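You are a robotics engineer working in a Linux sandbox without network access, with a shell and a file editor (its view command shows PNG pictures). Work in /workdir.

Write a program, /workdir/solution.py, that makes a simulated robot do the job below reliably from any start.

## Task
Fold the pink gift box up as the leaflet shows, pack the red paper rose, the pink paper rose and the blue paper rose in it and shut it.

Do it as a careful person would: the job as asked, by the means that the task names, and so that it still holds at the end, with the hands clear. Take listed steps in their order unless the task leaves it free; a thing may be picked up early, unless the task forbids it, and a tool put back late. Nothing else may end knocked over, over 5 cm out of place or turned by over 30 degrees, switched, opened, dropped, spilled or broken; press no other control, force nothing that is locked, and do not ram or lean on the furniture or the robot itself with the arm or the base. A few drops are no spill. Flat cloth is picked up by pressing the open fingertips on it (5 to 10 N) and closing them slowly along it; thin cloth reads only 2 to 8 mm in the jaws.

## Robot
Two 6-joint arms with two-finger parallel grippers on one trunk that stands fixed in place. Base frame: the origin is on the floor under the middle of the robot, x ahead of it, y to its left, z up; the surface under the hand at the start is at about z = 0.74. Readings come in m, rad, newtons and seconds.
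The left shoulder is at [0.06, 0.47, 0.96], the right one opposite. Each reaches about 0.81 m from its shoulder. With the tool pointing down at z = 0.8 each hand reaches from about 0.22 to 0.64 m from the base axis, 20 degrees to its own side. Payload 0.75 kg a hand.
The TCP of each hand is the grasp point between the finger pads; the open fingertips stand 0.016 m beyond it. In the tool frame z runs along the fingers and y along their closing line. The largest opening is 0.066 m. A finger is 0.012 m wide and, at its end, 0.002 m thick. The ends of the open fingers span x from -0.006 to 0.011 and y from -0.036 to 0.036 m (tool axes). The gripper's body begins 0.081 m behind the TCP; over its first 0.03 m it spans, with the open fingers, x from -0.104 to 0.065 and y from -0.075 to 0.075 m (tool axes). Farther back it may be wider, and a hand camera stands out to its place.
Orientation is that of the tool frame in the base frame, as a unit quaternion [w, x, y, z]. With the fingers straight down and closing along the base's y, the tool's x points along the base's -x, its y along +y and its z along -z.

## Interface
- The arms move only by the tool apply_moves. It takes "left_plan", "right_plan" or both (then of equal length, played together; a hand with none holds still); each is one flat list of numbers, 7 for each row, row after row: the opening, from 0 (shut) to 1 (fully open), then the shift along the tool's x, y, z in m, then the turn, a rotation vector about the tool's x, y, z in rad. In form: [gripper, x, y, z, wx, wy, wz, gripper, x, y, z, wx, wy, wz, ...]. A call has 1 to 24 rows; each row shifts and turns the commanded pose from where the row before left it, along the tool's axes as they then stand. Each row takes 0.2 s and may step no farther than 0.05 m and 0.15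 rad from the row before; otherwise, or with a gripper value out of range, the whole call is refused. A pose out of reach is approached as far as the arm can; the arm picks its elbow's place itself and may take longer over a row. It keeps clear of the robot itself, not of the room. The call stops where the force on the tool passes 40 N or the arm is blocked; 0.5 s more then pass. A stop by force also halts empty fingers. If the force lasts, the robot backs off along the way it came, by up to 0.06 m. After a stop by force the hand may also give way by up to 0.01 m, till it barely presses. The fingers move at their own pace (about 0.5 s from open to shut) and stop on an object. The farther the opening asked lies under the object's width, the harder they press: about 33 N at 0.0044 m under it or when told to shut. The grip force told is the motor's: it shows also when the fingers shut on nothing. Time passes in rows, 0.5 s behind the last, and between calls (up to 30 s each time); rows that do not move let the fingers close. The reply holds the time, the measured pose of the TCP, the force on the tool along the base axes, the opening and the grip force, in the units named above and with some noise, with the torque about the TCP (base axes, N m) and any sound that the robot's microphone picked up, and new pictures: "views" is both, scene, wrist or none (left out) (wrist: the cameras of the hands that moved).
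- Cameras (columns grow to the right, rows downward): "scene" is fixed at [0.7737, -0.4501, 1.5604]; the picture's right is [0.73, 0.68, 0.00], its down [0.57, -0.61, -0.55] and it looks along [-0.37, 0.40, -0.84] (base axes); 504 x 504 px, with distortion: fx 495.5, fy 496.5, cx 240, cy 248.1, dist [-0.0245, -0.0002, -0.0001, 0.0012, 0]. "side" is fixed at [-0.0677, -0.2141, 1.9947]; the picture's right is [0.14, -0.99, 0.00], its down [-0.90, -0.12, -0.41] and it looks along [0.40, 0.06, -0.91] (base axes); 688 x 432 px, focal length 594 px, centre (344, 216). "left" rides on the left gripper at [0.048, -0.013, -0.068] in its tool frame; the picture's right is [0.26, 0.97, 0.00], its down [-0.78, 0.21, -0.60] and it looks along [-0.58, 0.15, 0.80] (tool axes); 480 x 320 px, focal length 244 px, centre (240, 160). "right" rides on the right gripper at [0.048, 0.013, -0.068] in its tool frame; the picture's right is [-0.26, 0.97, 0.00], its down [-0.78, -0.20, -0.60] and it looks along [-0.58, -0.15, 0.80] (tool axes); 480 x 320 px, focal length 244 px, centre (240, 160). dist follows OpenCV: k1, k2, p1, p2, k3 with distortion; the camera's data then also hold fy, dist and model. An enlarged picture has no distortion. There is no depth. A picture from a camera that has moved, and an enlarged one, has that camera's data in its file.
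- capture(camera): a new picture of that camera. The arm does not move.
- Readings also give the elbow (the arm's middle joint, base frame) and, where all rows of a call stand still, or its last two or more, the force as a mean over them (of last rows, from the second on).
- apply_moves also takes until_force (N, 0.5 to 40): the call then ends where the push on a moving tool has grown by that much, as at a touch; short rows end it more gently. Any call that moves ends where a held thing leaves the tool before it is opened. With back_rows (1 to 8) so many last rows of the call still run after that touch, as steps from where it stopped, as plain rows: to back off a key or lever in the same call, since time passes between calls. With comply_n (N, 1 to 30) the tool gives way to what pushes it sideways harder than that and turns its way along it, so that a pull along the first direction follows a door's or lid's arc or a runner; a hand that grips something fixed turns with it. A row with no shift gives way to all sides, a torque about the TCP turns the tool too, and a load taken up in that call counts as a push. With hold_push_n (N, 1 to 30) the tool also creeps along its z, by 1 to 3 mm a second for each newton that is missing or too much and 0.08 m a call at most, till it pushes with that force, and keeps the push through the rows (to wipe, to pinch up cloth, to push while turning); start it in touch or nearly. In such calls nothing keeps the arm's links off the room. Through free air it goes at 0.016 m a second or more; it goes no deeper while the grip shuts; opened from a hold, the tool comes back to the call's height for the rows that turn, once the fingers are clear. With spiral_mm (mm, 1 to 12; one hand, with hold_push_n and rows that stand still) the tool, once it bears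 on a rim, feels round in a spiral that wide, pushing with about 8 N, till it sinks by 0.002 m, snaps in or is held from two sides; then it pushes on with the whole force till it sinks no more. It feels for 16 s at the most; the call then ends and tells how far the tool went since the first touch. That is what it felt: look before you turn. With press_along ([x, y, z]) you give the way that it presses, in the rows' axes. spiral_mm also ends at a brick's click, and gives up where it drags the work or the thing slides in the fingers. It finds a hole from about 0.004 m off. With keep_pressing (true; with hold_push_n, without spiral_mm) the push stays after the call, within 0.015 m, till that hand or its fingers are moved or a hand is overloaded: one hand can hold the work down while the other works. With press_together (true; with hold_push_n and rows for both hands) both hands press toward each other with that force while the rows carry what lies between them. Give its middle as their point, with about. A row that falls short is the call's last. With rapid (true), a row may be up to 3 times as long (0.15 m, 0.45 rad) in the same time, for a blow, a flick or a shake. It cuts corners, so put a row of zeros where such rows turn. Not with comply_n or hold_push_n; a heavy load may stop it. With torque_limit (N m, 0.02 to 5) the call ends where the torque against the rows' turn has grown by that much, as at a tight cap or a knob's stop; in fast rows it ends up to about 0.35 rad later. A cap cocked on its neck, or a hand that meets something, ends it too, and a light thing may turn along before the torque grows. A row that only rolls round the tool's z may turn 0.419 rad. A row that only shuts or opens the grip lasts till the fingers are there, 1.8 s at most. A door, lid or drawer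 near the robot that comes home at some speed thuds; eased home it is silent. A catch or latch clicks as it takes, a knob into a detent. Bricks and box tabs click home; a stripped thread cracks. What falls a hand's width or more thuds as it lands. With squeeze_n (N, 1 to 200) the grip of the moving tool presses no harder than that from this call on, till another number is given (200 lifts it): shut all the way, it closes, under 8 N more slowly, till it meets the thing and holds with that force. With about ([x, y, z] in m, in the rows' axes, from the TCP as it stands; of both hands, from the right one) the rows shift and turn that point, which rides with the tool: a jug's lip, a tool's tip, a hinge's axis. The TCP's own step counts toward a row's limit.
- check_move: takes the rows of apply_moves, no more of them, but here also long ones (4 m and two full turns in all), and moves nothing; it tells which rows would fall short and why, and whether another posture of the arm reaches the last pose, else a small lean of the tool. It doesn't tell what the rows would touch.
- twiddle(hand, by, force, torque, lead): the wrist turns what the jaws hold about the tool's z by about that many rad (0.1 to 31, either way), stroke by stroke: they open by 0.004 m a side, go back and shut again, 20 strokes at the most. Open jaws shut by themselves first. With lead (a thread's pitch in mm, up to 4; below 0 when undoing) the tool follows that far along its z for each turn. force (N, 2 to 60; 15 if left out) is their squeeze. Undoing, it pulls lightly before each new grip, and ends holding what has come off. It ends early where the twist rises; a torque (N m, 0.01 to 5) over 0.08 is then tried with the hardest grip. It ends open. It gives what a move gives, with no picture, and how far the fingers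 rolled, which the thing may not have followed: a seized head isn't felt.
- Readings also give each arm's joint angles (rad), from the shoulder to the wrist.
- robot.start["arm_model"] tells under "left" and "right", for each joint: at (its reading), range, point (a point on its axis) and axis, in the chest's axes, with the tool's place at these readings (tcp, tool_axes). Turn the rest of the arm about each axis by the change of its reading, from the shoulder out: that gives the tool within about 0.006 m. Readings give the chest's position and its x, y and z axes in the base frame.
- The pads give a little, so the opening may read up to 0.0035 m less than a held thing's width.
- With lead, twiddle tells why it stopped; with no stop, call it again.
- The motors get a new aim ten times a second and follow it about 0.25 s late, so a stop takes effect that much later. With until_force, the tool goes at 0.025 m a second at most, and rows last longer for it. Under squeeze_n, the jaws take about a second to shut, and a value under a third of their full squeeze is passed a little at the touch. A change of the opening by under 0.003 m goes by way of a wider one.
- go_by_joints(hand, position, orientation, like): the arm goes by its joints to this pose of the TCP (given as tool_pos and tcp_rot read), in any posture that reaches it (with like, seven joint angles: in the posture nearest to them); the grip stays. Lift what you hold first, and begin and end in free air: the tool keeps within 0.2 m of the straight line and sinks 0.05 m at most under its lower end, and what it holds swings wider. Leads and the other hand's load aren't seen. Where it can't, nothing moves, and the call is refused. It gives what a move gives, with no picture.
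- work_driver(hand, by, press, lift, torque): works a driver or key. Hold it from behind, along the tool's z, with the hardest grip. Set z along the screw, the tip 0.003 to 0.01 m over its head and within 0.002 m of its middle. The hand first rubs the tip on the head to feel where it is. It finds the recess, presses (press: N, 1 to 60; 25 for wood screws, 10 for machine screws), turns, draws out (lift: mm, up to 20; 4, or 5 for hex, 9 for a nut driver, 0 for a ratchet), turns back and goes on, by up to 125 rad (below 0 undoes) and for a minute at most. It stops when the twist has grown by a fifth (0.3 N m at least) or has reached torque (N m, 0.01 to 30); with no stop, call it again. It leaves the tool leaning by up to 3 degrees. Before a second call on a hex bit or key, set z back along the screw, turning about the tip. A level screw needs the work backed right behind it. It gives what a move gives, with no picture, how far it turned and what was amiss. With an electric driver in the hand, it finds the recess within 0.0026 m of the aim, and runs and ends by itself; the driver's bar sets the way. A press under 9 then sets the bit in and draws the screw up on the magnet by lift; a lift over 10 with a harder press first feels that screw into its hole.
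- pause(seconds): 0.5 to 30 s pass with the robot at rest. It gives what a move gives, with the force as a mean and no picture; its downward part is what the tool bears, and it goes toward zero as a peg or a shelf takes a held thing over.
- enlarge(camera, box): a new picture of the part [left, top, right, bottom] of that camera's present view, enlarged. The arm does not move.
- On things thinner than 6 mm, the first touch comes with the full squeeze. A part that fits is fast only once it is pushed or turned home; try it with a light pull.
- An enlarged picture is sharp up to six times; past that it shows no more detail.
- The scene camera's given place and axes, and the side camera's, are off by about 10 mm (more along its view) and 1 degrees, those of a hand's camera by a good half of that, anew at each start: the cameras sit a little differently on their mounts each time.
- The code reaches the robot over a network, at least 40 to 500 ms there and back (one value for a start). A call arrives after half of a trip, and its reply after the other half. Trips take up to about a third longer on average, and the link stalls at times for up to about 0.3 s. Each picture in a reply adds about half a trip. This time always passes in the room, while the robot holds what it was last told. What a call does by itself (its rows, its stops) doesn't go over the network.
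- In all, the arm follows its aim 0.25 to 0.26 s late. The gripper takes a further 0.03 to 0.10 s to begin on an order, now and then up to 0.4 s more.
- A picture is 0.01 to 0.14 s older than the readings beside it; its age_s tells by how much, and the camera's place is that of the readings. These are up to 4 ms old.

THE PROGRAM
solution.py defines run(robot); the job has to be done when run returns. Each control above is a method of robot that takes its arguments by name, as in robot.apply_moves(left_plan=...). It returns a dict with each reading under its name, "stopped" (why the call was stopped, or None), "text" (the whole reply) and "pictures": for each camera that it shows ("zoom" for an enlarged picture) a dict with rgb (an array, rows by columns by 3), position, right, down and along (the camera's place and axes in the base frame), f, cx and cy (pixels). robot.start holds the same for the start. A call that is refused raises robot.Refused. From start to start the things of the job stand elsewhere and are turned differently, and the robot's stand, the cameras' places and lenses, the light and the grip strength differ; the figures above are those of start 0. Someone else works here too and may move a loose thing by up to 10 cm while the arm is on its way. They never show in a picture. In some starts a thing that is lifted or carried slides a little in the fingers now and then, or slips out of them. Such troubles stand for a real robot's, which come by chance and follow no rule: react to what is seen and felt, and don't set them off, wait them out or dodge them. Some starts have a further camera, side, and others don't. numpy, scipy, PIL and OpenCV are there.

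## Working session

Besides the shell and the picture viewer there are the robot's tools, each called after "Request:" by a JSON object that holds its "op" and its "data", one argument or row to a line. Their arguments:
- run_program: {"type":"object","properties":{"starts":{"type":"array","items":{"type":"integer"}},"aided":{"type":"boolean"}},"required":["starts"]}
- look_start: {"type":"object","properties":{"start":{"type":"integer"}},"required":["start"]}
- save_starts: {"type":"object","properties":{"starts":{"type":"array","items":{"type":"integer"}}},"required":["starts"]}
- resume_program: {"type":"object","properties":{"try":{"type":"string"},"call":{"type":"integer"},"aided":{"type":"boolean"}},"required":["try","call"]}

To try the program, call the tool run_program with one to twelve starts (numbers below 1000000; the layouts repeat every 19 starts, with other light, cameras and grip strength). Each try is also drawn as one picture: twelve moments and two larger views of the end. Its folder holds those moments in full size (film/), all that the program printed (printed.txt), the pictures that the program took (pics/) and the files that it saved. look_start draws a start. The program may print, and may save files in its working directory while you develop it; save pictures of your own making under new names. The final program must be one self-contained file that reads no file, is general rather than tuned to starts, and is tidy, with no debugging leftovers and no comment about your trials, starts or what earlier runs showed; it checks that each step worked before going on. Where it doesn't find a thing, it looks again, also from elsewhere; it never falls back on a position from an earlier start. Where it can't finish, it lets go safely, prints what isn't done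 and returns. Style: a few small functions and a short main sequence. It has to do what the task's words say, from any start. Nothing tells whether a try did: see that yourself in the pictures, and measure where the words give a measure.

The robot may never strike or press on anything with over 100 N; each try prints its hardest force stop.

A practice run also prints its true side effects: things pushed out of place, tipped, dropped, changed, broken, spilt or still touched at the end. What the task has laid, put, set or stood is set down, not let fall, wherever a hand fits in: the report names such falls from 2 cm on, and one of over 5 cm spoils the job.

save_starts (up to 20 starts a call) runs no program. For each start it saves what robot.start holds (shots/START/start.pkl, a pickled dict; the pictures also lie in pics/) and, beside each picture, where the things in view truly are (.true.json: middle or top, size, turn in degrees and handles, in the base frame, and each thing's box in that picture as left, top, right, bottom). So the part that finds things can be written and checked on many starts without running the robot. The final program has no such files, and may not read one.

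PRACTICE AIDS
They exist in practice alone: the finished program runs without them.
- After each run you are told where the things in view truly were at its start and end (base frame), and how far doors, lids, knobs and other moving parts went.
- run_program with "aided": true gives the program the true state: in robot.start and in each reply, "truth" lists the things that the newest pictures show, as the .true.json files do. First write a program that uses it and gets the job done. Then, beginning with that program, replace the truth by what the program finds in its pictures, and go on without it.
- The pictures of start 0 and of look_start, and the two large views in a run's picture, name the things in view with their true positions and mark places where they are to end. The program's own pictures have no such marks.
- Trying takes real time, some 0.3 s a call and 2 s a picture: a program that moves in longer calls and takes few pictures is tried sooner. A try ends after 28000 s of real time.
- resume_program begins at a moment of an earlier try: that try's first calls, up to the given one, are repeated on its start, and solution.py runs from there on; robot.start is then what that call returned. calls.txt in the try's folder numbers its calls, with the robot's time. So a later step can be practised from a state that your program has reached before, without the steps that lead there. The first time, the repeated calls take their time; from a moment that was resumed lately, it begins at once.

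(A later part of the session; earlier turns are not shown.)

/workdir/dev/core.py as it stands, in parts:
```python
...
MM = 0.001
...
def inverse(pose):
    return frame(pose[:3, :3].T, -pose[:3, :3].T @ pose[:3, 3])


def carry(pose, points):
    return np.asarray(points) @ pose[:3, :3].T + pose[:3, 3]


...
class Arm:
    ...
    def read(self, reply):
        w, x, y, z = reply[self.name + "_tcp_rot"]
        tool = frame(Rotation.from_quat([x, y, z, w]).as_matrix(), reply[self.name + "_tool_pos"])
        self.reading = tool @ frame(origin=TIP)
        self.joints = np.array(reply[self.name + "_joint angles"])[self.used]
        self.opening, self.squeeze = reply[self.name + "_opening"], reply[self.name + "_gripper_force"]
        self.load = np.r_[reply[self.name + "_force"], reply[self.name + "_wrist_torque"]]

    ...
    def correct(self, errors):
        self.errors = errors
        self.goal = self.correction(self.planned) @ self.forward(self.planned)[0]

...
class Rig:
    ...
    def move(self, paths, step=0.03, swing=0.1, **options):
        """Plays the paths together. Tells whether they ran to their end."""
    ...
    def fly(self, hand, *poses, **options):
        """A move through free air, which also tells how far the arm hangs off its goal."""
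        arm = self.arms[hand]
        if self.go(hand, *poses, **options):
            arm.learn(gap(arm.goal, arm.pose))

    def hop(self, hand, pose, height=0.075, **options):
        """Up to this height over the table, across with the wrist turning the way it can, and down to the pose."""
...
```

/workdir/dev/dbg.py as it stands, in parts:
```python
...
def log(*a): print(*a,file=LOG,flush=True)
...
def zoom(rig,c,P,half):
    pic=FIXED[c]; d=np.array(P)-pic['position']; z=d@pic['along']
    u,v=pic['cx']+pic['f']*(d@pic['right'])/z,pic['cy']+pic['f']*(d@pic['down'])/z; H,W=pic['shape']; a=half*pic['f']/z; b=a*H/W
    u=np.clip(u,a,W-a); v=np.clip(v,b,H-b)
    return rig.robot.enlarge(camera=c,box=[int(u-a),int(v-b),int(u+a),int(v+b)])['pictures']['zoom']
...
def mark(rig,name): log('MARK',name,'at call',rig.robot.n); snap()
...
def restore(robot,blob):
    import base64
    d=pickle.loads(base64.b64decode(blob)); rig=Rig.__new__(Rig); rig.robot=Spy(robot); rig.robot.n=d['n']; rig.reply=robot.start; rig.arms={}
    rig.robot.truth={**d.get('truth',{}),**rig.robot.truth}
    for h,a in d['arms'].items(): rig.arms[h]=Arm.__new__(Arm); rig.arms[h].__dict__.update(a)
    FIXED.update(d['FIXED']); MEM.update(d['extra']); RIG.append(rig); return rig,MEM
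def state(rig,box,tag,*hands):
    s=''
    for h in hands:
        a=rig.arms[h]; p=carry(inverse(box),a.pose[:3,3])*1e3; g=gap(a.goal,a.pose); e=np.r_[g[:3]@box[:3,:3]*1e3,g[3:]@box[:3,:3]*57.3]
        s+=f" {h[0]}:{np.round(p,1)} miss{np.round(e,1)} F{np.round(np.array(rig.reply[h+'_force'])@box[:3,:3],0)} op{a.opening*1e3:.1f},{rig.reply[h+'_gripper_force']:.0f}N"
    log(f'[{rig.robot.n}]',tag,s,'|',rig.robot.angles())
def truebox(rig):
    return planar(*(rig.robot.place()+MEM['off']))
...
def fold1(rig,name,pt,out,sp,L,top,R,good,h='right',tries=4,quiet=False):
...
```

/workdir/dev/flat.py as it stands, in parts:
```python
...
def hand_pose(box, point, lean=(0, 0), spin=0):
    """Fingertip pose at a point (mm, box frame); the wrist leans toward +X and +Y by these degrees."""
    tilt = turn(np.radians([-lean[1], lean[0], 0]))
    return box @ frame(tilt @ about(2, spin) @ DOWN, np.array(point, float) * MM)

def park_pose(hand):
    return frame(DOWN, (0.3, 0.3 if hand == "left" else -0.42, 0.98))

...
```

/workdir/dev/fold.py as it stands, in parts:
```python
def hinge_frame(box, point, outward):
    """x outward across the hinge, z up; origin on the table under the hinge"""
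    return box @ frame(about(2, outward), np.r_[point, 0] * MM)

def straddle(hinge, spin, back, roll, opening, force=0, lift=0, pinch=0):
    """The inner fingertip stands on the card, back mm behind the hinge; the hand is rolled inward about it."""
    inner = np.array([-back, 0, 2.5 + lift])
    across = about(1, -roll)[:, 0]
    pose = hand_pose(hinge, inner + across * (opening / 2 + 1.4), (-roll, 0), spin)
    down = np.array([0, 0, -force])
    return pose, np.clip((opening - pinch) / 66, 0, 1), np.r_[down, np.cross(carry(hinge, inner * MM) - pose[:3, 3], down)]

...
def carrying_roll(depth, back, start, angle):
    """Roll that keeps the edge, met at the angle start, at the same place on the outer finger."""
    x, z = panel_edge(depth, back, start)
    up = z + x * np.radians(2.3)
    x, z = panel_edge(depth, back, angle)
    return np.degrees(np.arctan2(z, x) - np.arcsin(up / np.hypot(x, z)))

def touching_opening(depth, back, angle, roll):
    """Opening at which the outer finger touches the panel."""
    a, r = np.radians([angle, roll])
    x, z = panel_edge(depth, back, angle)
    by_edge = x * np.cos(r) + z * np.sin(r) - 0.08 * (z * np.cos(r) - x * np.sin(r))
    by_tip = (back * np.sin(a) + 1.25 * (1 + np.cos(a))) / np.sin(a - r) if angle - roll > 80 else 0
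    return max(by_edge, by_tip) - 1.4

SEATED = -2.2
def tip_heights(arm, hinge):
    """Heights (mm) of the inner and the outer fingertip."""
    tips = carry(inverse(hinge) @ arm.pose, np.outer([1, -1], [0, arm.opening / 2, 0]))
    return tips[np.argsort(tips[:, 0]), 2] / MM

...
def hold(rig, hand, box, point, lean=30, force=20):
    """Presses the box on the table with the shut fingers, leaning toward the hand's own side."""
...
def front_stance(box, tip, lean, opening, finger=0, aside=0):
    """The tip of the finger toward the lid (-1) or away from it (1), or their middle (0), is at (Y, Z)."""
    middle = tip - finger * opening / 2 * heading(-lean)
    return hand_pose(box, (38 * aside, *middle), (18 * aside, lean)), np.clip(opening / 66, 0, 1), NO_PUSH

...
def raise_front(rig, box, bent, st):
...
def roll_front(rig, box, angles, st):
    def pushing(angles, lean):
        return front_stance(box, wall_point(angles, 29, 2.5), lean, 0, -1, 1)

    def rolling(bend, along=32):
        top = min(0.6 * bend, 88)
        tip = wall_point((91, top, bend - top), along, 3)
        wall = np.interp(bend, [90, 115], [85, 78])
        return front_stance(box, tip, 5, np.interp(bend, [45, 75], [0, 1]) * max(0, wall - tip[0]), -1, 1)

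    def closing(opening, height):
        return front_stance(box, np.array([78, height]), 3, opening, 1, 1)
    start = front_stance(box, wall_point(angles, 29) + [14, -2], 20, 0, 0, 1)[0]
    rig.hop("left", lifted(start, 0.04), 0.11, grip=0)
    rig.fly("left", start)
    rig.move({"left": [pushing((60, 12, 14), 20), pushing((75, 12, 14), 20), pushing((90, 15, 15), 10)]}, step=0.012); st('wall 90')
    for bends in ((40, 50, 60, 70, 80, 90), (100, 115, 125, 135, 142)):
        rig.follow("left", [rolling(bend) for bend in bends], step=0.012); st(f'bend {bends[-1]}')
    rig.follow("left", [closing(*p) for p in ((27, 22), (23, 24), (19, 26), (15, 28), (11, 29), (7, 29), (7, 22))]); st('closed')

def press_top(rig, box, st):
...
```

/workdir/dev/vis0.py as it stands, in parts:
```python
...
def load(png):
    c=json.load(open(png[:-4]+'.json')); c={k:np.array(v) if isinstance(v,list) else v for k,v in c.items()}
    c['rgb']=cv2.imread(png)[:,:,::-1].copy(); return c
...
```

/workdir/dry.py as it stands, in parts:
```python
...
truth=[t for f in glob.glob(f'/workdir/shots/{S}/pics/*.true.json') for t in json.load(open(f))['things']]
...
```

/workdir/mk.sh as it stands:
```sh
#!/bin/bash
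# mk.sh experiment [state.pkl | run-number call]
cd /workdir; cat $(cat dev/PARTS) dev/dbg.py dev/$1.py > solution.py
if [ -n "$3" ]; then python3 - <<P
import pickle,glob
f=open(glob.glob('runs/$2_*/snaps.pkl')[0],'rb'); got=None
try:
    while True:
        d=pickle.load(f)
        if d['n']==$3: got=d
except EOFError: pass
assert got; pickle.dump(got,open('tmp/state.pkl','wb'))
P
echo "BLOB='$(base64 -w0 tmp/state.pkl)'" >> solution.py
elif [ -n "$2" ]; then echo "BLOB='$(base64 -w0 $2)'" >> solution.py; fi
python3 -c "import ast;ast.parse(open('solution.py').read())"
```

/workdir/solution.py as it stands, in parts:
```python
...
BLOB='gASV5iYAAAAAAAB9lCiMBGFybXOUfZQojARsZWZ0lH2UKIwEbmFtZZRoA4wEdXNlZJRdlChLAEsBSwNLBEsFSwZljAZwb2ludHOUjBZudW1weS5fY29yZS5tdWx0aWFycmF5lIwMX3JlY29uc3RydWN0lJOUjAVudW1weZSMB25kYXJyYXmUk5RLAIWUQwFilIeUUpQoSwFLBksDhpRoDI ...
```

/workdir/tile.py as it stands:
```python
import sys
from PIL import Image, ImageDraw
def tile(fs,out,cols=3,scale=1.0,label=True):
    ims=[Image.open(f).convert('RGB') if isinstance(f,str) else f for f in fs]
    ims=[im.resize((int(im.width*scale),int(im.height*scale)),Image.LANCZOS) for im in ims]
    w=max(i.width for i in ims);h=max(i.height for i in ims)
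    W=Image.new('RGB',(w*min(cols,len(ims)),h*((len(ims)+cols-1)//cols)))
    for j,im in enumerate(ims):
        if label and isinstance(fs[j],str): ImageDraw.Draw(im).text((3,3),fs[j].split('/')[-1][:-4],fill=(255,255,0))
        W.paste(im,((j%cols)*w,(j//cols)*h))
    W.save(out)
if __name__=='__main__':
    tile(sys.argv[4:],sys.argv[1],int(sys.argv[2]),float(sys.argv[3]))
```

```bash
cd /workdir; cat dev/vision.py; cat dev/flat.py; cat show.sh; cat tmp/ik.py
```

```text
# ---------------------------------------------------------------- pictures

class View:
    """A picture with its camera."""

    def __init__(self, picture, arm=None):
        self.picture, self.arm = picture, arm
        self.rgb = picture["rgb"].astype(np.float32)
        self.pose = self.given = camera_frame(picture)
        if arm:
            self.joints, self.opening = arm.joints, arm.opening
            self.place()
        red, green, blue = np.moveaxis(self.rgb, 2, 0)
        self.pinkness = cv2.GaussianBlur(red + blue - 2 * green, (0, 0), 0.7)
        self.brightness = cv2.GaussianBlur(self.rgb.max(axis=2), (0, 0), 0.7)
        dark = cv2.morphologyEx((self.rgb.mean(axis=2) < 75).astype(np.uint8), cv2.MORPH_OPEN, np.ones((7, 7)))
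        self.blocked = cv2.dilate(dark, np.ones((9, 9)))

    def place(self, errors=None):
        """Sets the hand camera's true pose from what is known of its arm's errors."""
        errors = self.arm.errors if errors is None else errors
        self.pose = self.arm.correction(self.joints, errors) @ self.given @ twist(errors[12:])
        return self.pose

    def misses(self, points, found, normals, pose=None):
        return ((self.project(points, pose) - found) * normals).sum(axis=1)

    def project(self, points, pose=None):
        local = carry(inverse(self.pose if pose is None else pose), points)
        flat = local[..., :2] / np.maximum(local[..., 2:], 1e-3)
        lens = self.picture
        if "dist" in lens:
            k1, k2, p1, p2 = lens["dist"][:4]
            x, y = np.clip(flat[..., 0], -1.5, 1.5), np.clip(flat[..., 1], -1.5, 1.5)
            r2 = x * x + y * y
            flat = flat * (1 + k1 * r2 + k2 * r2 * r2)[..., None] + np.stack(
                [2 * p1 * x * y + p2 * (r2 + 2 * x * x), p1 * (r2 + 2 * y * y) + 2 * p2 * x * y], -1)
        return flat * [lens["f"], lens.get("fy", lens["f"])] + [lens["cx"] - 0.5, lens["cy"] - 0.5]

    def normals(self, points, along, inside, pose=None):
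        """Pixels of points on edges, and the edges' outward normals in the picture."""
        pixels = self.project(points, pose)
        tangent = unit(self.project(points + along * 1e-4, pose) - pixels)
        normal = np.c_[tangent[:, 1], -tangent[:, 0]]
        side = np.sign(((pixels - self.project(inside, pose)) * normal).sum(axis=1))
        return pixels, normal * side[:, None]


def sample(image, pixels, outside=np.nan, order=1):
    return map_coordinates(image, [pixels[..., 1], pixels[..., 0]], order=order, cval=outside)


def find_steps(image, pixels, normals, reach, blocked=None):
    """Where the image falls most steeply along each normal, and by how much."""
    offsets = np.arange(-reach - 2, reach + 2.01, 0.5)
    line = pixels[:, None] + normals[:, None] * offsets[None, :, None]
    values = sample(image, line)
    fall = np.nan_to_num(values[:, :-6] - values[:, 6:])
    if blocked is not None:
        fall *= sample(blocked, line[:, 3:-3], 1, 0) == 0
    index, best = np.arange(len(pixels)), fall[:, 1:-1].argmax(axis=1) + 1
    before, peak, after = (fall[index, best + k] for k in (-1, 0, 1))
    fine = 0.5 * np.clip(0.5 * (before - after) / (before - 2 * peak + after - 1e-6), -1, 1)
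    return pixels + normals * (offsets[3:-3][best] + fine)[:, None], peak * (np.minimum(before, after) > 0)


# ---------------------------------------------------------------- calibration

def finger_edges(opening):
    """Points on the fingers' outlines, the edges' directions and points inside (tool frame)."""
    points, along, inside = [], [], []
    for sign in (1, -1):
        y = opening / 2 - 0.13 * MM
        top, low, outer = (np.array([x * MM, sign * (y + t * MM), 0.016]) for x, t in ((8.1, 0), (-1.76, 0), (8.1, 1.38)))
        lines = [(outer, np.array([0.217, sign * 0.391, -1]) * 0.03)]
        if opening > 0.02:
            lines += [(top, low - top), (low, np.array([-0.326, sign * 0.082, -1]) * 0.03)]
        for start, span in lines:
            for share in np.linspace(0.12, 0.88, 8):
                points.append(start + span * share)
                along.append(unit(span))
                inside.append([0.002, sign * (y + 0.004), 0])
    return np.array(points), np.array(along), np.array(inside)


def fit_edges(measure, count, spread, reaches):
    """Fits numbers to picture edges. measure(x, reach) gives a function from x to pixel misses.

    Returns the numbers, the information that the edges hold about them, and the misses."""
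    x = np.zeros(count)
    for reach in reaches:
        misses = measure(x, reach)
        fit = least_squares(lambda x: np.r_[misses(x), 0.3 * x / spread], x, loss="cauchy",
                            f_scale=max(0.5, reach / 5), x_scale=spread, max_nfev=12)
        x = fit.x
    slope = fit.jac[:-count]
    return x, slope.T @ slope / 0.5 ** 2, np.abs(fit.fun[:-count])


def whitener(information, play):
    """Weights for a measured pose that also has this much play."""
    covariance = np.linalg.inv(information + np.eye(len(play))) + np.diag(np.square(play))
    return np.linalg.cholesky(np.linalg.inv(covariance)).T


def measure_mount(views):
    """How the hand camera sits, from the outlines of the fingers, with weights."""
    camera = frame(origin=TIP) @ views[0].arm.camera

    def measure(x, reach):
        seen = []
        for view in views:
            points, along, inside = finger_edges(view.opening)
            pixels, normals = view.normals(points, along, inside, camera @ twist(x))
            found, strength = find_steps(-np.minimum(view.brightness, 170), pixels, normals, reach)
            seen.append((view, *(values[strength > 40] for values in (points, found, normals))))
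        return lambda x: np.concatenate([view.misses(*edges, camera @ twist(x)) for view, *edges in seen])
    mount, information, misses = fit_edges(measure, 6, np.repeat([0.006, 0.004], 3), (40, 30, 20, 12, 6, 3, 2))
    if len(misses) < 20 * len(views) or np.median(misses) > 0.5:
        raise Failed("the hand camera does not show the fingers as expected")
    return mount, whitener(information / len(views), np.full(6, 1e-4))

CARD = 2.5 * MM
_half=[(22,166.9),(23.3,169.6),(55,169.6),(56.6,166.9),(66,166.9),(69,120),(74.7,120),(74.7,128.6),(102.7,128.6),(112.6,108.7),(112.6,73.8),(114.7,73.8),(114.7,-73.8),(112.8,-73.8),(112.8,-103.5),(102.6,-123.3),(75,-123.3),(68,-122),(68,-126),(74,-127.2),(84.3,-134.7),(94,-147.2),(102.4,-164.6),(102.4,-242.3),(68.3,-255.5),(67.5,-262.8),(62,-263),(50.5,-296.9)]
OUTLINE = np.array(_half+[(-x,y) for x,y in _half[::-1]])*MM

def outline_edges():
    points, along = [], []
    for a, b in zip(OUTLINE, np.roll(OUTLINE, -1, 0)):
        length = np.linalg.norm(b - a)
        if length > 0.009:
            count = max(1, int((length - 0.004) / 0.005))
            for share in (np.arange(count) + 0.5) / count:
                points.append([*(a + unit(b - a) * (0.002 + share * (length - 0.004))), CARD])
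                along.append([*unit(b - a), 0])
    points, along = np.array(points), np.array(along)
    return points, along, points + np.cross(along, [0, 0, 1]) * 0.002

def planar(x, y, angle):
    return frame(turn([0, 0, angle]), (x, y, TABLE_Z))

def outline_seen(view, box, reach):
    points, along, inside = outline_edges()
    pixels, normals = view.normals(carry(box, points), along @ box[:3, :3].T, carry(box, inside))
    found, strength = find_steps(view.pinkness, pixels, normals, reach, view.blocked)
    good = (strength > 30) & (carry(inverse(view.pose) @ box, points)[:, 2] > 0.02)
    return points[good], found[good], normals[good]

def measure_camera(view, box):
    """The camera's pose in the frame of the flat blank, with weights; None if it does not show it."""
    start = view.place()

    def measure(x, reach):
        view.pose = start @ twist(x)
        points, found, normals = outline_seen(view, box, reach)
        return lambda x: view.misses(carry(box, points), found, normals, start @ twist(x))
    x, information, misses = fit_edges(measure, 6, np.repeat([0.06, 0.02], 3), (40, 25, 16, 10, 6, 3, 2))
    log('view', len(misses), np.median(misses), x)
    if len(misses) < 50 or np.percentile(misses, 75) > 0.5:
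        return None
    return inverse(box) @ start @ twist(x), whitener(information, np.repeat([0.002, 0.0006], 3))

def untwist(pose):
    return np.r_[turn_vector(pose[:3, :3]), pose[:3, 3]]

def calibrate_arms(rig, views, place):
    """Fits both arms' errors and the blank's place (x, y, angle) to hand pictures of the blank."""
    spread = np.tile(np.repeat([0.01, 0.02, 0.06, 0.005, 0.003, 0.005, 0.004], [3, 2, 1, 3, 3, 3, 3]), 2)
    mounts = [measure_mount([view for view in views if view.arm.name == hand]) for hand in HANDS]
    for hand, (mount, _) in zip(HANDS, mounts):
        rig.arms[hand].errors[12:] = mount
    seen = [(view, measure_camera(view, planar(*place))) for view in views]

    def misses(x):
        errors = dict(zip(HANDS, x[:36].reshape(2, 18)))
        parts = [weights @ untwist(inverse(planar(*x[36:]) @ camera) @ view.place(errors[view.arm.name]))
                 for view, (camera, weights) in (pair for pair in seen if pair[1])]
        parts += [weights @ (errors[hand][12:] - mount) for hand, (mount, weights) in zip(HANDS, mounts)]
        return np.concatenate(parts + [x[:36] / spread])
    fit = least_squares(misses, np.r_[np.zeros(36), place], loss="soft_l1", f_scale=2.5, x_scale=0.01)
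    for hand, errors in zip(HANDS, fit.x[:36].reshape(2, 18)):
        rig.arms[hand].correct(errors)
    return fit.x[36:], fit.fun.std(), np.abs(fit.fun).max()


def hand_pose(box, point, lean=(0, 0), spin=0):
    """Fingertip pose at a point (mm, box frame); the wrist leans toward +X and +Y by these degrees."""
    tilt = turn(np.radians([-lean[1], lean[0], 0]))
    return box @ frame(tilt @ about(2, spin) @ DOWN, np.array(point, float) * MM)

def park_pose(hand):
    return frame(DOWN, (0.3, 0.3 if hand == "left" else -0.42, 0.98))

def viewing_pose(arm, box, point, distance, lean, spin):
    """Pose from which the hand camera sees a point (mm, box frame) just above the fingertips."""
    pose = hand_pose(box, point, lean, spin)
    spot = carry(arm.camera, unit([0, -0.3, 1]) * distance * MM)
    return pose @ frame(origin=-spot)

def calibrate(rig, place):
    box = planar(*place)
    views = []
    rig.move({hand: [(park_pose(hand), 1.0, NO_PUSH)] for hand in HANDS})
    for hand, s in (("left", 1), ("right", -1)):
        own = []
        arm = rig.arms[hand]
        y0 = 30 if hand == "left" else -90
        for point, d, lean, spin in (((0, y0+s*30, 0), 330, (0, s * 20), 0), ((0, y0, 0), 260, (0, s * 20), -s * 90), ((0, y0 + s * 40, 0), 200, (0, s * 35), -s * 60),
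                                  ((0, y0, 0), 240, (-10, s * 25), -s * 150), ((0, y0, 0), 220, (10, s * 35), -s * 20), ((0, y0+s*30, 0), 260, (-20, s * 40), s * 50), ((0, y0+s*50, 0), 240, (-10, s*10), s * 20)):
            try:
                rig.go(hand, viewing_pose(arm, box, point, d, lean, spin), grip=1, step=0.03, swing=0.1)
            except Failed as e:
                log(e); continue
            own.append(rig.look(hand))
        views += own
        rig.go(hand, park_pose(hand))
    pickle.dump([(v.picture,v.arm.name,v.joints,v.opening) for v in views],open('views.pkl','wb'))
    out = calibrate_arms(rig, views, place)
    log(out, [rig.arms[h].errors for h in HANDS])
    return out[0]
#!/bin/bash
# show.sh [n last pics] [cols] [scale] [grep pattern]
cd /workdir; R=$(ls -d runs/* | tail -1); echo $R; cat $R/log.txt; grep -A12 Traceback $R/printed.txt
if [ "${1:-0}" != 0 ]; then python3 tile.py tmp/a.png ${2:-4} ${3:-0.75} $(ls $R/pics/*.png | grep -E "${4:-.}" | tail -n $1); fi
import runpy,pickle,os,numpy as np
os.chdir('/workdir/tmp'); G=runpy.run_path('/workdir/solution.py'); globals().update({k:v for k,v in G.items() if not k.startswith('__')})
start=pickle.load(open('/workdir/shots/1/start.pkl','rb'))
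A={h:Arm(start,h) for h in HANDS}
def ik(h,pose):
    a=A[h]; best=None
    for q6 in (0,-2,2):
        q=a.solve(pose,a.planned*[1,1,1,0,1,0]+[0,0,0,0,0,q6])
        if q is not None: return np.degrees(q).round()
```

```bash
cd /workdir; ./mk.sh e16 040 294; python3 dry.py 1 2>&1 | tail -12; cat tmp/log.txt; ls runs | tail -3; cat runs/040_start1/log.txt | tail -30
```

```text
  File "/workdir/solution.py", line 251, in follow
    if self.move({hand: path}, **options):
       ~~~~~~~~~^^^^^^^^^^^^^^^^^^^^^^^^^
  File "/workdir/solution.py", line 236, in move
    reply = self.robot.apply_moves(**plans, **options)
  File "/workdir/solution.py", line 755, in f
    snap(); r=getattr(s._r,n)(**k); s.n+=1; return s.eat(r)
              ~~~~~~~~~~~~~~~^^^^^
  File "/workdir/dry.py", line 31, in apply_moves
    q=a.solve(a.aim,a.joints); assert q is not None,'reach'; a.joints=q
                                      ^^^^^^^^^^^^^
AssertionError: reach
[298] wall 90  l:[37.5 60.9 79.4] miss[-0.5 -1.6  2.1  0.3 -0.2 -0.3] F[0. 0. 0.] op0.0,0N | Ls=85.6 Rs=91.9 LF=86.2 RF=88.3 LB=86.8 RB=86.8 fw=47.7 wt=11.4 iw=13.7 box=[0.322, -0.059, 0.741],178.0,0
040_start1
041_start1
042_start1
MARK ears at call 233
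[237] hold  r:[  -0.6 -139.7    4.2] miss[-0.6  0.3  1.2  0.  -0.  -0.4] F[-6. -4. 17.] op0.0,26N | Ls=88.5 Rs=90.1 LF=-12.4 RF=-31.4 LB=87.2 RB=87.1 box=[0.322, -0.042, 0.742],-180.0,0
[242] pinch  l:[ 72.8 110.3  20.1] miss[ 1.3  1.  -3.9  0.4 -0.3  0.3] F[ 6. -7. -1.] op1.8,33N | Ls=89.9 LB=87.2 RB=87.1 box=[0.324, -0.042, 0.742],180.0,0
[248] off  l:[36.1 77.  69.4] miss[ 0.6  2.5 -5.6  0.8  0.1 -0.1] F[ 0. -1. -4.] op22.6,0N | Ls=88.8 LF=86.2 LB=87.2 RB=87.1 box=[0.324, -0.041, 0.741],-180.0,0
[253] pinch  l:[-73.  109.7  23.7] miss[-1.5  0.4 -0.3  0.4  0.5  0.3] F[-3.  5.  1.] op1.8,32N | Rs=90.3 LF=86.2 LB=87.1 RB=87.1 box=[0.324, -0.041, 0.742],-180.0,0
[259] off  l:[-37.6  76.9  70.4] miss[-2.1  2.4 -4.6  0.5  0.6  0.7] F[-0. -0. -4.] op22.6,0N | Rs=90.4 LF=86.2 RF=87.2 LB=87.1 RB=87.1 box=[0.324, -0.041, 0.742],-180.0,0
MARK ears at call 260
[270] top [31. 57. 48.] reach 19.5 [-8.7  5.2] [34.8 31.3] miss [ 4. -1.  0.] -0.1 F [13.  6. 25.] op 50.8 0N a= [21.4, 18.4] [0.324, -0.044] 180.0
[272] off [-11.5  51.1] [54.3 51.3] miss [ 0. -0. -1.] -0.1 F [-6. -5. -3.] op 65.8 0N a= [4.3, 3.2] [0.325, -0.048] 180.0
[277] top [31. 55. 55.] reach 19.9 [-7.9  6. ] [34.7 31.5] miss [ 4. -2.  1.] -0.1 F [16.  6. 26.] op 49.7 0N a= [23.9, 19.6] [0.323, -0.052] 178.0
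[279] off [-6.5 50.2] [59.5 50.6] miss [-0.  0. -2.] -0.3 F [-6. -4. -2.] op 66.0 0N a= [7.6, 5.1] [0.323, -0.06] 178.0
MARK raised at call 279
MARK held at call 285
[288] scoop  l:[  6.3 134.9  24.7] miss[ 6.3  9.2 -4.8  0.6  0.3  0.8] F[-4. 10.  2.] op27.0,3N | Ls=87.9 Rs=92.1 LF=82.4 RF=87.5 LB=86.9 RB=86.8 fw=6.8 wt=21.7 iw=17.0 box=[0.324, -0.06, 0.741],178.0,0
[289] pinch  l:[  4.3 135.2  26.3] miss[ 4.3 -0.7  1.2 -0.4 -0.5  0.4] F[ 2. -3. -1.] op1.8,33N | Ls=87.9 Rs=92.1 LF=82.4 RF=87.4 LB=86.8 RB=86.8 fw=3.2 wt=28.6 iw=35.0 box=[0.323, -0.059, 0.741],178.0,0
[290] 40  l:[  2.  124.2  52.7] miss[ 2.1  1.9 -4.9  0.2  0.3  0.5] F[-2.  3. -2.] op1.7,33N | Ls=87.9 Rs=91.9 LF=82.4 RF=87.9 LB=86.8 RB=86.8 fw=33.8 wt=18.4 iw=20.9 bw=0.8 box=[0.322, -0.058, 0.742],179.0,1
[291] 90  l:[ 4.  79.4 71.6] miss[ 4.   4.4 -4.5  0.5  0.3  0.6] F[-5. 10.  5.] op1.8,33N | Ls=85.6 Rs=91.9 LF=88.9 RF=89.4 LB=86.8 RB=86.8 fw=84.9 wt=7.3 iw=4.4 box=[0.322, -0.059, 0.741],179.0,0
[294] off  l:[  3.  106.8 113.1] miss[ 3.1 -0.5 -5.3  0.5  0.3 -0.2] F[ 0. -0. -4.] op29.8,0N | Ls=85.6 Rs=91.9 LF=86.2 RF=88.3 LB=86.8 RB=86.8 fw=47.7 wt=11.4 iw=13.7 box=[0.322, -0.059, 0.741],178.0,0
MARK up at call 294
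[298] wall 90  l:[ 1.2 74.3 65.9] miss[ 2.2  4.6 -2.   0.8  0.2  0.3] F[-4.  7.  1.] op0.1,25N | Ls=85.5 Rs=91.8 LF=89.1 RF=89.5 LB=86.8 RB=86.8 fw=86.8 wt=14.3 iw=16.7 box=[0.322, -0.059, 0.741],178.0,0
[299] bend 50  l:[ 3.8 66.2 62.1] miss[ 4.8  2.7 -1.4  0.5 -0.2  0.2] F[-6.  9.  3.] op3.4,0N | Ls=85.5 Rs=91.8 LF=90.8 RF=90.1 LB=86.8 RB=86.8 fw=90.6 wt=24.2 iw=24.9 box=[0.322, -0.059, 0.741],178.0,0
[300] bend 70  l:[ 3.9 68.3 56.8] miss[ 4.9  1.2 -1.3  0.3 -0.3  0.3] F[ 4. -6.  2.] op29.0,0N | Ls=85.5 Rs=91.8 LF=92.0 RF=92.1 LB=86.8 RB=86.8 fw=90.7 wt=38.3 iw=32.2 box=[0.322, -0.059, 0.741],178.0,0
[301] bend 90  l:[ 3.9 68.5 50.7] miss[ 4.9  2.2  1.4  0.3 -0.5  0.1] F[-2.  7.  5.] op40.6,0N | Ls=85.4 Rs=91.8 LF=93.1 RF=92.1 LB=86.8 RB=86.8 fw=90.7 wt=51.3 iw=31.6 box=[0.322, -0.059, 0.741],178.0,0
[303] bend 115  l:[ 3.9 64.7 39. ] miss[ 5.   1.9  2.6 -0.2 -0.6  0.5] F[-3.  4.  6.] op36.4,0N | Ls=86.6 Rs=91.7 LF=94.3 RF=89.6 LB=86.8 RB=86.8 fw=89.7 wt=72.6 iw=32.4 box=[0.322, -0.059, 0.741],178.0,0
[304] bend 135  l:[ 4.  65.2 30. ] miss[ 5.   1.6  2.8 -0.2 -0.6  0.6] F[ 1. -1.  6.] op29.0,1N | Ls=88.9 Rs=91.7 LF=93.8 RF=91.7 LB=86.7 RB=86.8 fw=90.6 wt=88.1 iw=36.4 box=[0.322, -0.059, 0.741],178.0,0
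[306] bend 155  l:[ 4.3 68.5 25.1] miss[ 5.4  1.4  4.8 -0.3 -0.3  0.4] F[-0.  1. 10.] op21.6,5N | Ls=90.5 Rs=91.6 LF=92.3 RF=92.2 LB=86.7 RB=86.8 fw=90.6 wt=98.3 iw=45.1 box=[0.322, -0.059, 0.741],178.0,0
[307] bend 175  l:[ 4.5 71.1 24.5] miss[ 5.6 -0.6  8.1 -0.4 -0.4  0.4] F[ 2. -3.  7.] op16.5,22N | Ls=90.5 Rs=91.6 LF=89.6 RF=90.2 LB=86.7 RB=86.8 fw=89.4 wt=97.7 iw=58.6 box=[0.323, -0.059, 0.741],178.0,0
[309] squeeze  l:[ 4.5 71.2 24.5] miss[ 5.5 -0.4  8.1 -0.4 -0.4  0.4] F[ 2. -2.  6.] op16.5,21N | Ls=90.5 Rs=91.6 LF=89.5 RF=89.6 LB=86.7 RB=86.8 fw=89.2 wt=97.9 iw=58.6 box=[0.323, -0.059, 0.741],178.0,0
[311] done  l:[-1.1 74.3 69. ] miss[-0.   2.7 -7.3  0.7  0.1 -0.2] F[-0. -1. -3.] op26.4,0N | Ls=88.8 Rs=91.6 LF=86.4 RF=88.4 LB=86.7 RB=86.8 fw=52.4 wt=54.5 iw=29.3 box=[0.322, -0.059, 0.741],179.0,0
MARK front at call 313
```

```bash
cd /workdir; python3 - <<'E'
import re
s=open('dev/fold.py').read()
s=s.replace("(38 * aside, *middle), (18 * aside, lean))","(38 * aside, *middle), (10 * aside, lean))")
s=s.replace("(11, 29), (7, 29), (7, 22))]","(11, 29), (8.5, 29))]")
open('dev/fold.py','w').write(s)
E
cat > dev/e16.py <<'E'
def run(robot):
    rig,ex=restore(robot,BLOB)
    T=rig.robot.truth
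    rig.hop('right',park_pose('right'))
    fold1(rig,'wall top+inner wall',(0,123),90,90,44,148,23,5,'left',2,True)
    mark(rig,'raised')
    box=truebox(rig)
    rig.hop('left',hand_pose(box,(0,165,80),(0,20)),grip=0.4)
    hold(rig,'right',box,(0,-30),30); mark(rig,'held')
    def st(t):
        state(rig,box,t,'right' if 'press' in t else 'left')
        if t in ('closed','press 26','done'): zoom(rig,'scene',carry(box,[0,.07,.05]),0.14)
    raise_front(rig,truebox(rig),T['wall top']['now']+T['inner wall']['now'],st); mark(rig,'up')
    roll_front(rig,truebox(rig),[T[k]['now'] for k in ('front wall','wall top','inner wall')],st); mark(rig,'closed')
    press_top(rig,truebox(rig),st); mark(rig,'front')
E
./mk.sh e16 040 260; python3 dry.py 1 2>&1 | tail -3
```

```text
dry ok
```

Request:
{"op": "resume_program", "data": {
  "try": "040_start1",
  "call": 260,
  "aided": true
}}

```text
start 1: the program ran to its end; ended at 585 s after 57 calls; force stops 2, the hardest at 40 N; side effects: none; picture: runs/043_start1/film.png
truly, at the start (base frame, m): pink gift box middle [0.354, -0.061, 0.741], turned 171.0 degrees; paper rose middle [0.533, 0.154, 0.753], turned -14.0 degrees; pink gift box inside top [0.354, -0.063, 0.743], turned 171.0 degrees; paper rose middle [0.345, 0.172, 0.754], turned 61.0 degrees; paper rose middle [0.631, 0.075, 0.754], turned 99.0 degrees; glue applicator middle [0.52, 0.275, 0.804], turned -90.0 degrees; fringed pompom middle [0.39, 0.3, 0.751], turned 90.0 degrees; pink gift box inner wall middle [0.378, 0.084, 0.741], turned to 0.0 degrees (shut 90.0, open 0.0); pink gift box wall top middle [0.374, 0.06, 0.741], turned to 0.0 degrees (shut 90.0, open 0.0); pink gift box back wall middle [0.338, -0.158, 0.741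], turned to -0.0 degrees (shut 90.0, open 0.0); pink gift box right back ear middle [0.247, -0.143, 0.741], turned to 0.0 degrees (shut 90.0, open 0.0); pink gift box front wall middle [0.37, 0.036, 0.741], turned to -0.0 degrees (shut 90.0, open 0.0); pink gift box right front ear middle [0.278, 0.052, 0.741], turned to -0.0 degrees (shut 90.0, open 0.0); pink gift box right side middle [0.262, -0.047, 0.741], turned to -0.0 degrees (shut 90.0, open 0.0); pink gift box left back ear middle [0.43, -0.173, 0.741], turned to 0.0 degrees (shut 90.0, open 0.0); pink gift box lid middle [0.324, -0.25, 0.741], turned to 0.0 degrees (shut 90.0, open 0.0)
truly, at the end (base frame, m): pink gift box middle [0.329, -0.054, 0.742], turned 180.0 degrees; paper rose middle [0.533, 0.154, 0.753], turned -14.0 degrees; pink gift box inside top [0.329, -0.056, 0.743], turned 180.0 degrees; paper rose middle [0.441, 0.219, 0.754], turned 61.0 degrees; paper rose middle [0.631, 0.075, 0.754], turned 99.0 degrees; pink gift box left front ear middle [0.376, 0.026, 0.764], turned to 74.4 degrees (shut 90.0, open 0.0); pink gift box right back ear middle [0.282, -0.129, 0.762], turned to 86.2 degrees (shut 90.0, open 0.0); pink gift box right side middle [0.258, -0.054, 0.763], turned to 92.1 degrees (shut 90.0, open 0.0); pink gift box front wall middle [0.33, 0.044, 0.742], turned to 0.5 degrees (shut 90.0, open 0.0); pink gift box wall top middle [0.33, 0.069, 0.742], turned to -0.0 degrees (shut 90.0, open 0.0); pink gift box left side middle [0.402, -0.055, 0.763], turned to 86.9 degrees (shut 90.0, open 0.0); pink gift box right front ear middle [0.286, 0.02, 0.762], turned to 88.7 degrees (shut 90.0, open 0.0); pink gift box inner wall middle [0.33, 0.094, 0.742], turned to -0.0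 degrees (shut 90.0, open 0.0); pink gift box back wall middle [0.328, -0.152, 0.742], turned to -0.0 degrees (shut 90.0, open 0.0); pink gift box left back ear middle [0.377, -0.129, 0.764], turned to 86.8 degrees (shut 90.0, open 0.0); pink gift box right lid wing middle [0.244, -0.248, 0.742], turned to 0.1 degrees (shut 90.0, open 0.0)
truly, parts that move: pink gift box inner wall turns from 90 (shut) to 0 (open) degrees: 0 at the start, -0.3 to 1 on the way, -0 at the end; pink gift box wall top turns from 90 (shut) to 0 (open) degrees: 0 at the start, -0.1 to 1.4 on the way, -0 at the end; pink gift box back wall turns from 90 (shut) to 0 (open) degrees: -0 at the start, -0.9 to 0.7 on the way, -0 at the end; pink gift box right back ear turns from 90 (shut) to 0 (open) degrees: 0 at the start, -31.8 to 149.4 on the way, 86.2 at the end; pink gift box front wall turns from 90 (shut) to 0 (open) degrees: -0 at the start, -0.1 to 0.5 on the way, 0.5 at the end; pink gift box right front ear turns from 90 (shut) to 0 (open) degrees: -0 at the start, -31.5 to 150 on the way, 88.7 at the end; pink gift box right side turns from 90 (shut) to 0 (open) degrees: -0 at the start, -0 to 92.6 on the way, 92.1 at the end; pink gift box left back ear turns from 90 (shut) to 0 (open) degrees: 0 at the start, -12.9 to 149.6 on the way, 86.8 at the end
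```

```bash
cd /workdir; ./show.sh 3 3 1 | cut -c1-230
```

```text
runs/043_start1
[270] top [24. 59. 39.] reach 20.2 [-14.9   2.9] [37.  26.7] miss [ 3. -1. -0.] -0.4 F [ 7.  2. 28.] op 57.1 0N a= [0.9, 0.1] [0.324, -0.041] -180.0
[272] off [-17.1  50.9] [48.9 50.7] miss [ 1. -0. -2.] 0.2 F [-6. -5. -2.] op 66.0 0N a= [1.2, 0.1] [0.325, -0.042] -179.0
   call 278 STOPPED stopped in row 3 (left hand): the force on the tool passed its limit at 40 N (the readings are from after the stop); the commanded pose is now the measured one
[279] top [24. 57. 37.] reach 17.2 [-11.    3.1] [34.7 24.3] miss [ 5. -1. -1.] -1.1 F [ 8.  3. 25.] op 50.3 0N a= [1.2, -0.1] [0.325, -0.041] -179.0
[281] off [-15.4  49.6] [50.2 50. ] miss [ 0.  1. -3.] -0.4 F [-6. -4. -3.] op 65.6 0N a= [1.2, -0.1] [0.326, -0.044] -179.0
MARK raised at call 281
MARK held at call 288
   call 290 STOPPED stopped in row 2 (left hand): the force on the tool passed its limit at 40 N (the readings are from after the stop); the commanded pose is now the measured one
[291] scoop  l:[ -2.2 127.9  25.4] miss[-3.3  1.2 -4.1  0.6  0.  -0.7] F[-4.  4.  1.] op27.0,0N | Ls=88.7 Rs=92.1 LF=85.9 RF=87.4 LB=86.8 RB=86.8 wt=0.9 iw=1.0 box=[0.33, -0.048, 0.741],180.0,0
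[292] pinch  l:[  0.4 138.4  22.5] miss[-0.6  1.4 -2.6  0.2 -0.  -0.6] F[ 3. -4. -3.] op0.0,26N | Ls=88.7 Rs=92.1 LF=85.9 RF=87.4 LB=86.8 RB=86.8 wt=0.9 iw=1.0 box=[0.33, -0.048, 0.741],180.0,0
[293] 40  l:[ -0.6 125.5  54.7] miss[-1.6  2.2 -3.   0.3 -0.1 -0.5] F[-4.  4.  1.] op0.0,26N | Ls=88.7 Rs=92.1 LF=85.9 RF=87.4 LB=86.8 RB=86.8 wt=0.9 iw=1.0 box=[0.33, -0.048, 0.741],180.0,0
[294] 90  l:[-1.3 78.7 71.2] miss[-2.3  2.8 -4.8  0.6 -0.2 -0.8] F[-4.  6. -1.] op0.0,26N | Ls=88.7 Rs=92.1 LF=85.9 RF=87.4 LB=86.8 RB=86.8 wt=0.9 iw=1.0 box=[0.33, -0.048, 0.741],180.0,0
[297] off  l:[  1.  109.6 114.3] miss[-0.   1.4 -4.2  0.5 -0.  -0.3] F[ 2.  0. -3.] op29.8,0N | Ls=88.7 Rs=92.1 LF=85.9 RF=87.4 LB=86.8 RB=86.8 wt=0.9 iw=1.0 box=[0.33, -0.048, 0.742],180.0,0
MARK up at call 297
[301] wall 90  l:[40.5 60.3 70.9] miss[-2.5  2.6 -6.3  0.5  0.2  0.1] F[-5.  5.  0.] op0.0,26N | Ls=88.6 Rs=92.1 LF=85.9 RF=87.4 LB=86.8 RB=86.8 box=[0.332, -0.05, 0.741],179.0,0
[302] bend 90  l:[42.2 59.6 39.8] miss[-0.8  2.8 -8.9  0.8  0.3 -0. ] F[-3.  3.  1.] op46.9,0N | Ls=88.6 Rs=92.1 LF=85.9 RF=87.4 LB=86.8 RB=86.8 box=[0.332, -0.05, 0.741],179.0,0
[303] bend 142  l:[42.4 59.8 12.3] miss[-0.6  1.9 -7.5  0.6  0.3  0. ] F[-3.  3.  2.] op30.6,0N | Ls=88.6 Rs=92.1 LF=85.9 RF=87.4 LB=86.8 RB=86.8 box=[0.332, -0.05, 0.741],179.0,0
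[304] closed  l:[43.  71.8 19.1] miss[ -0.3   2.8 -10.2   0.7   0.2  -0.1] F[ 4. -6. -2.] op8.6,0N | Ls=88.6 Rs=92.1 LF=84.5 RF=87.4 LB=86.8 RB=86.8 box=[0.332, -0.05, 0.741],179.0,0
MARK closed at call 305
[309] press 0  r:[-41.3  67.   45.7] miss[ 0.2  0.4 -0.3 -0.3  0.   0.4] F[1. 1. 1.] op0.1,25N | Ls=87.4 Rs=92.0 LF=77.5 RF=87.3 LB=86.8 RB=86.2 box=[0.329, -0.053, 0.741],179.0,0
[310] press 10  r:[-43.9  64.8  41.2] miss[-2.4 -1.9 -4.8 -0.6  0.3  0.2] F[1. 1. 1.] op0.1,26N | Ls=87.4 Rs=92.0 LF=77.5 RF=87.3 LB=86.8 RB=86.2 box=[0.329, -0.053, 0.741],179.0,0
[311] press 18  r:[-43.9  64.5  40.7] miss[-2.3 -2.1 -5.3 -0.6  0.3  0.5] F[ 2.  3. 10.] op0.1,27N | Ls=87.4 Rs=92.2 LF=77.5 RF=88.1 LB=86.8 RB=86.2 box=[0.329, -0.053, 0.741],179.0,0
[312] press 26  r:[-44.1  64.5  40.6] miss[-2.5 -2.1 -5.4 -0.5  0.4  0.4] F[ 2.  3. 14.] op0.1,25N | Ls=87.4 Rs=92.2 LF=77.5 RF=88.1 LB=86.8 RB=86.2 box=[0.329, -0.053, 0.741],179.0,0
[315] open  l:[44.6 73.5 16. ] miss[ 0.7  2.  -5.6  0.6 -0.1 -0. ] F[ 1. -1.  1.] op22.4,0N | Ls=86.9 Rs=92.1 LF=74.4 RF=88.7 LB=86.8 RB=86.2 box=[0.329, -0.054, 0.742],180.0,0
[316] done  l:[43.5 74.7 71.7] miss[-0.4  3.2 -9.9  1.1  0.3 -0.1] F[-0. -1. -4.] op22.4,0N | Ls=86.9 Rs=92.1 LF=74.4 RF=88.7 LB=86.8 RB=86.2 box=[0.329, -0.054, 0.742],180.0,0
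MARK front at call 317
```

```bash
cd /workdir; cat > dev/e17.py <<'E'
def trial(rig,hand,name,pt,out,spin,depth,pinch=4,seat=3.3,press=27,angles=(3,9),force=None,tag=''):
    arm=rig.arms[hand]; hinge=hinge_frame(truebox(rig),pt,out); back=min(46,63-depth); names=name.split('+')
    ang=lambda: round(sum(rig.robot.truth[n]['now'] for n in names),1)
    def stance(*numbers, **more): return straddle(hinge, spin, back, *numbers, **more)
    def rd():
        p=inverse(hinge)@arm.pose; a,c=sorted([carry(p,[0,s*arm.opening/2,0])[[0,2]]*1e3 for s in (1,-1)],key=lambda x:x[0])
        return f"({a[0]:.1f},{a[1]:.1f})({c[0]:.1f},{c[1]:.1f}) {arm.squeeze:.0f}N F{np.round(arm.load[:3]@hinge[:3,:3])[[0,2]]} a={ang()} | "
    rig.hop(hand, stance(SEATED, 66, lift=20)[0], grip=1, squeeze_n=200)
    rig.fly(hand, stance(SEATED, 66, lift=7)[0])
    rig.move({hand: [stance(SEATED, 66, lift=1), stance(SEATED, 66, press)]})
    press -= np.clip(arm.load[2] - press, 0, 8)
    arm.correct(arm.errors - np.eye(18)[11] * np.clip(tip_heights(arm, hinge)[0] - 2.5, -3, 3) * MM)
    s=rd()
    opening = touching_opening(depth, back, 0, SEATED)
    for _ in range(4):
        rig.move({hand: [stance(SEATED, opening, press, pinch=1.5)] * 2})
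        if arm.squeeze > 2.5: break
        opening = arm.opening / MM - 1.5
    felt = arm.opening / MM + arm.squeeze / 20
    reach = back + (felt - touching_opening(depth, back, 0, SEATED))
    inner, outer = tip_heights(arm, hinge)
    roll = SEATED - np.clip(outer - inner + seat, 0, 3)
    if force: rig.move({hand: [stance(roll, felt, press), stance(roll, felt, press, pinch=66)]},squeeze_n=force)
    else: rig.move({hand: [stance(roll, felt, press), stance(roll, felt, press, pinch=pinch)]})
    s+=rd()
    for a in angles:
        r=carrying_roll(depth, reach, 0, a); o=touching_opening(depth, reach, a, r)
        rig.move({hand:[stance(r,o,press,pinch=66 if force else pinch)]}); s+=rd()
    log(f'[{rig.robot.n}]',tag,s)
    rig.move({hand:[stance(0,o+1,16),stance(0,66,10),stance(0,66,lift=10)]},squeeze_n=200)
def run(robot):
    rig,ex=restore(robot,BLOB)
    rig.hop('right',park_pose('right'))
    iw=('left','wall top+inner wall',(0,123),90,90,44)
    for tag,k in (('base',{}),('base',{}),('seat4.5',dict(seat=4.5)),('seat2',dict(seat=2)),('pinch6',dict(pinch=6)),('pinch2.5',dict(pinch=2.5)),('f10',dict(force=10)),('f16',dict(force=16))):
        trial(rig,*iw,tag=tag,**k)
    rig.hop('left',park_pose('left'))
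    for spec in (('right','lid flap',(0,-262.7),-90,90,34.2),('right','left lid wing',(68,-205),0,90,34.4)):
        for tag,k in (('base',{}),('seat4.5',dict(seat=4.5)),('seat2',dict(seat=2)),('f12',dict(force=12))):
            trial(rig,*spec,tag=spec[1]+' '+tag,**k)
E
./mk.sh e17 040 260; python3 dry.py 1 2>&1 | tail -3
```

```text
dry ok
```

Request:
{"op": "resume_program", "data": {
  "try": "040_start1",
  "call": 260,
  "aided": true
}}

```text
start 1: the program ran to its end; ended at 696 s after 142 calls; force stops 0; side effects: none; picture: runs/044_start1/film.png
truly, at the start (base frame, m): pink gift box middle [0.354, -0.061, 0.741], turned 171.0 degrees; paper rose middle [0.533, 0.154, 0.753], turned -14.0 degrees; pink gift box inside top [0.354, -0.063, 0.743], turned 171.0 degrees; paper rose middle [0.345, 0.172, 0.754], turned 61.0 degrees; paper rose middle [0.631, 0.075, 0.754], turned 99.0 degrees; glue applicator middle [0.52, 0.275, 0.804], turned -90.0 degrees; fringed pompom middle [0.39, 0.3, 0.751], turned 90.0 degrees; pink gift box inner wall middle [0.378, 0.084, 0.741], turned to 0.0 degrees (shut 90.0, open 0.0); pink gift box wall top middle [0.374, 0.06, 0.741], turned to 0.0 degrees (shut 90.0, open 0.0); pink gift box back wall middle [0.338, -0.158, 0.741], turned to -0.0 degrees (shut 90.0, open 0.0); pink gift box right back ear middle [0.247, -0.143, 0.741], turned to 0.0 degrees (shut 90.0, open 0.0); pink gift box front wall middle [0.37, 0.036, 0.741], turned to -0.0 degrees (shut 90.0, open 0.0); pink gift box right front ear middle [0.278, 0.052, 0.741], turned to -0.0 degrees (shut 90.0, open 0.0); pink gift box right side middle [0.262, -0.047, 0.741], turned to -0.0 degrees (shut 90.0, open 0.0);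 pink gift box left back ear middle [0.43, -0.173, 0.741], turned to 0.0 degrees (shut 90.0, open 0.0); pink gift box lid middle [0.324, -0.25, 0.741], turned to 0.0 degrees (shut 90.0, open 0.0)
truly, at the end (base frame, m): pink gift box middle [0.32, -0.056, 0.742], turned 179.0 degrees; paper rose middle [0.533, 0.154, 0.753], turned -14.0 degrees; pink gift box inside top [0.32, -0.058, 0.743], turned 179.0 degrees; paper rose middle [0.441, 0.219, 0.754], turned 61.0 degrees; paper rose middle [0.631, 0.075, 0.754], turned 99.0 degrees; pink gift box left lid wing middle [0.4, -0.252, 0.742], turned to 0.4 degrees (shut 90.0, open 0.0); pink gift box lid middle [0.317, -0.248, 0.741], turned to 0.1 degrees (shut 90.0, open 0.0); pink gift box lid flap middle [0.316, -0.336, 0.742], turned to 0.4 degrees (shut 90.0, open 0.0); pink gift box left back ear middle [0.367, -0.132, 0.764], turned to 85.9 degrees (shut 90.0, open 0.0); pink gift box back wall middle [0.318, -0.155, 0.742], turned to -0.1 degrees (shut 90.0, open 0.0); pink gift box right lid wing middle [0.234, -0.249, 0.742], turned to 0.6 degrees (shut 90.0, open 0.0); pink gift box right back ear middle [0.272, -0.131, 0.763], turned to 85.8 degrees (shut 90.0, open 0.0); pink gift box left side middle [0.392, -0.058, 0.763], turned to 88.0 degrees (shut 90.0, open 0.0); pink gift box right side middle [0.249, -0.055, 0.763], turned to 90.3 degrees (shut 90.0, open 0.0); fringed pompom middle [0.39, 0.3, 0.751], turned 90.0 degrees; pink gift box left front ear middle [0.366, 0.018, 0.764], turned to 84.9 degrees (shut 90.0, open 0.0)
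truly, parts that move: pink gift box inner wall turns from 90 (shut) to 0 (open) degrees: 0 at the start, 0 to 5.8 on the way, 0.9 at the end; pink gift box wall top turns from 90 (shut) to 0 (open) degrees: 0 at the start, -0.5 to 6.4 on the way, -0.5 at the end; pink gift box back wall turns from 90 (shut) to 0 (open) degrees: -0 at the start, -0.3 to 0.1 on the way, -0.1 at the end; pink gift box right back ear turns from 90 (shut) to 0 (open) degrees: 0 at the start, 0 to 87.1 on the way, 85.8 at the end; pink gift box front wall turns from 90 (shut) to 0 (open) degrees: -0 at the start, -0.3 to 0.1 on the way, -0.3 at the end; pink gift box right front ear turns from 90 (shut) to 0 (open) degrees: -0 at the start, -0 to 87.2 on the way, 86.3 at the end; pink gift box right side turns from 90 (shut) to 0 (open) degrees: -0 at the start, -0 to 90.4 on the way, 90.3 at the end; pink gift box left back ear turns from 90 (shut) to 0 (open) degrees: 0 at the start, 0 to 87.1 on the way, 85.9 at the end
```

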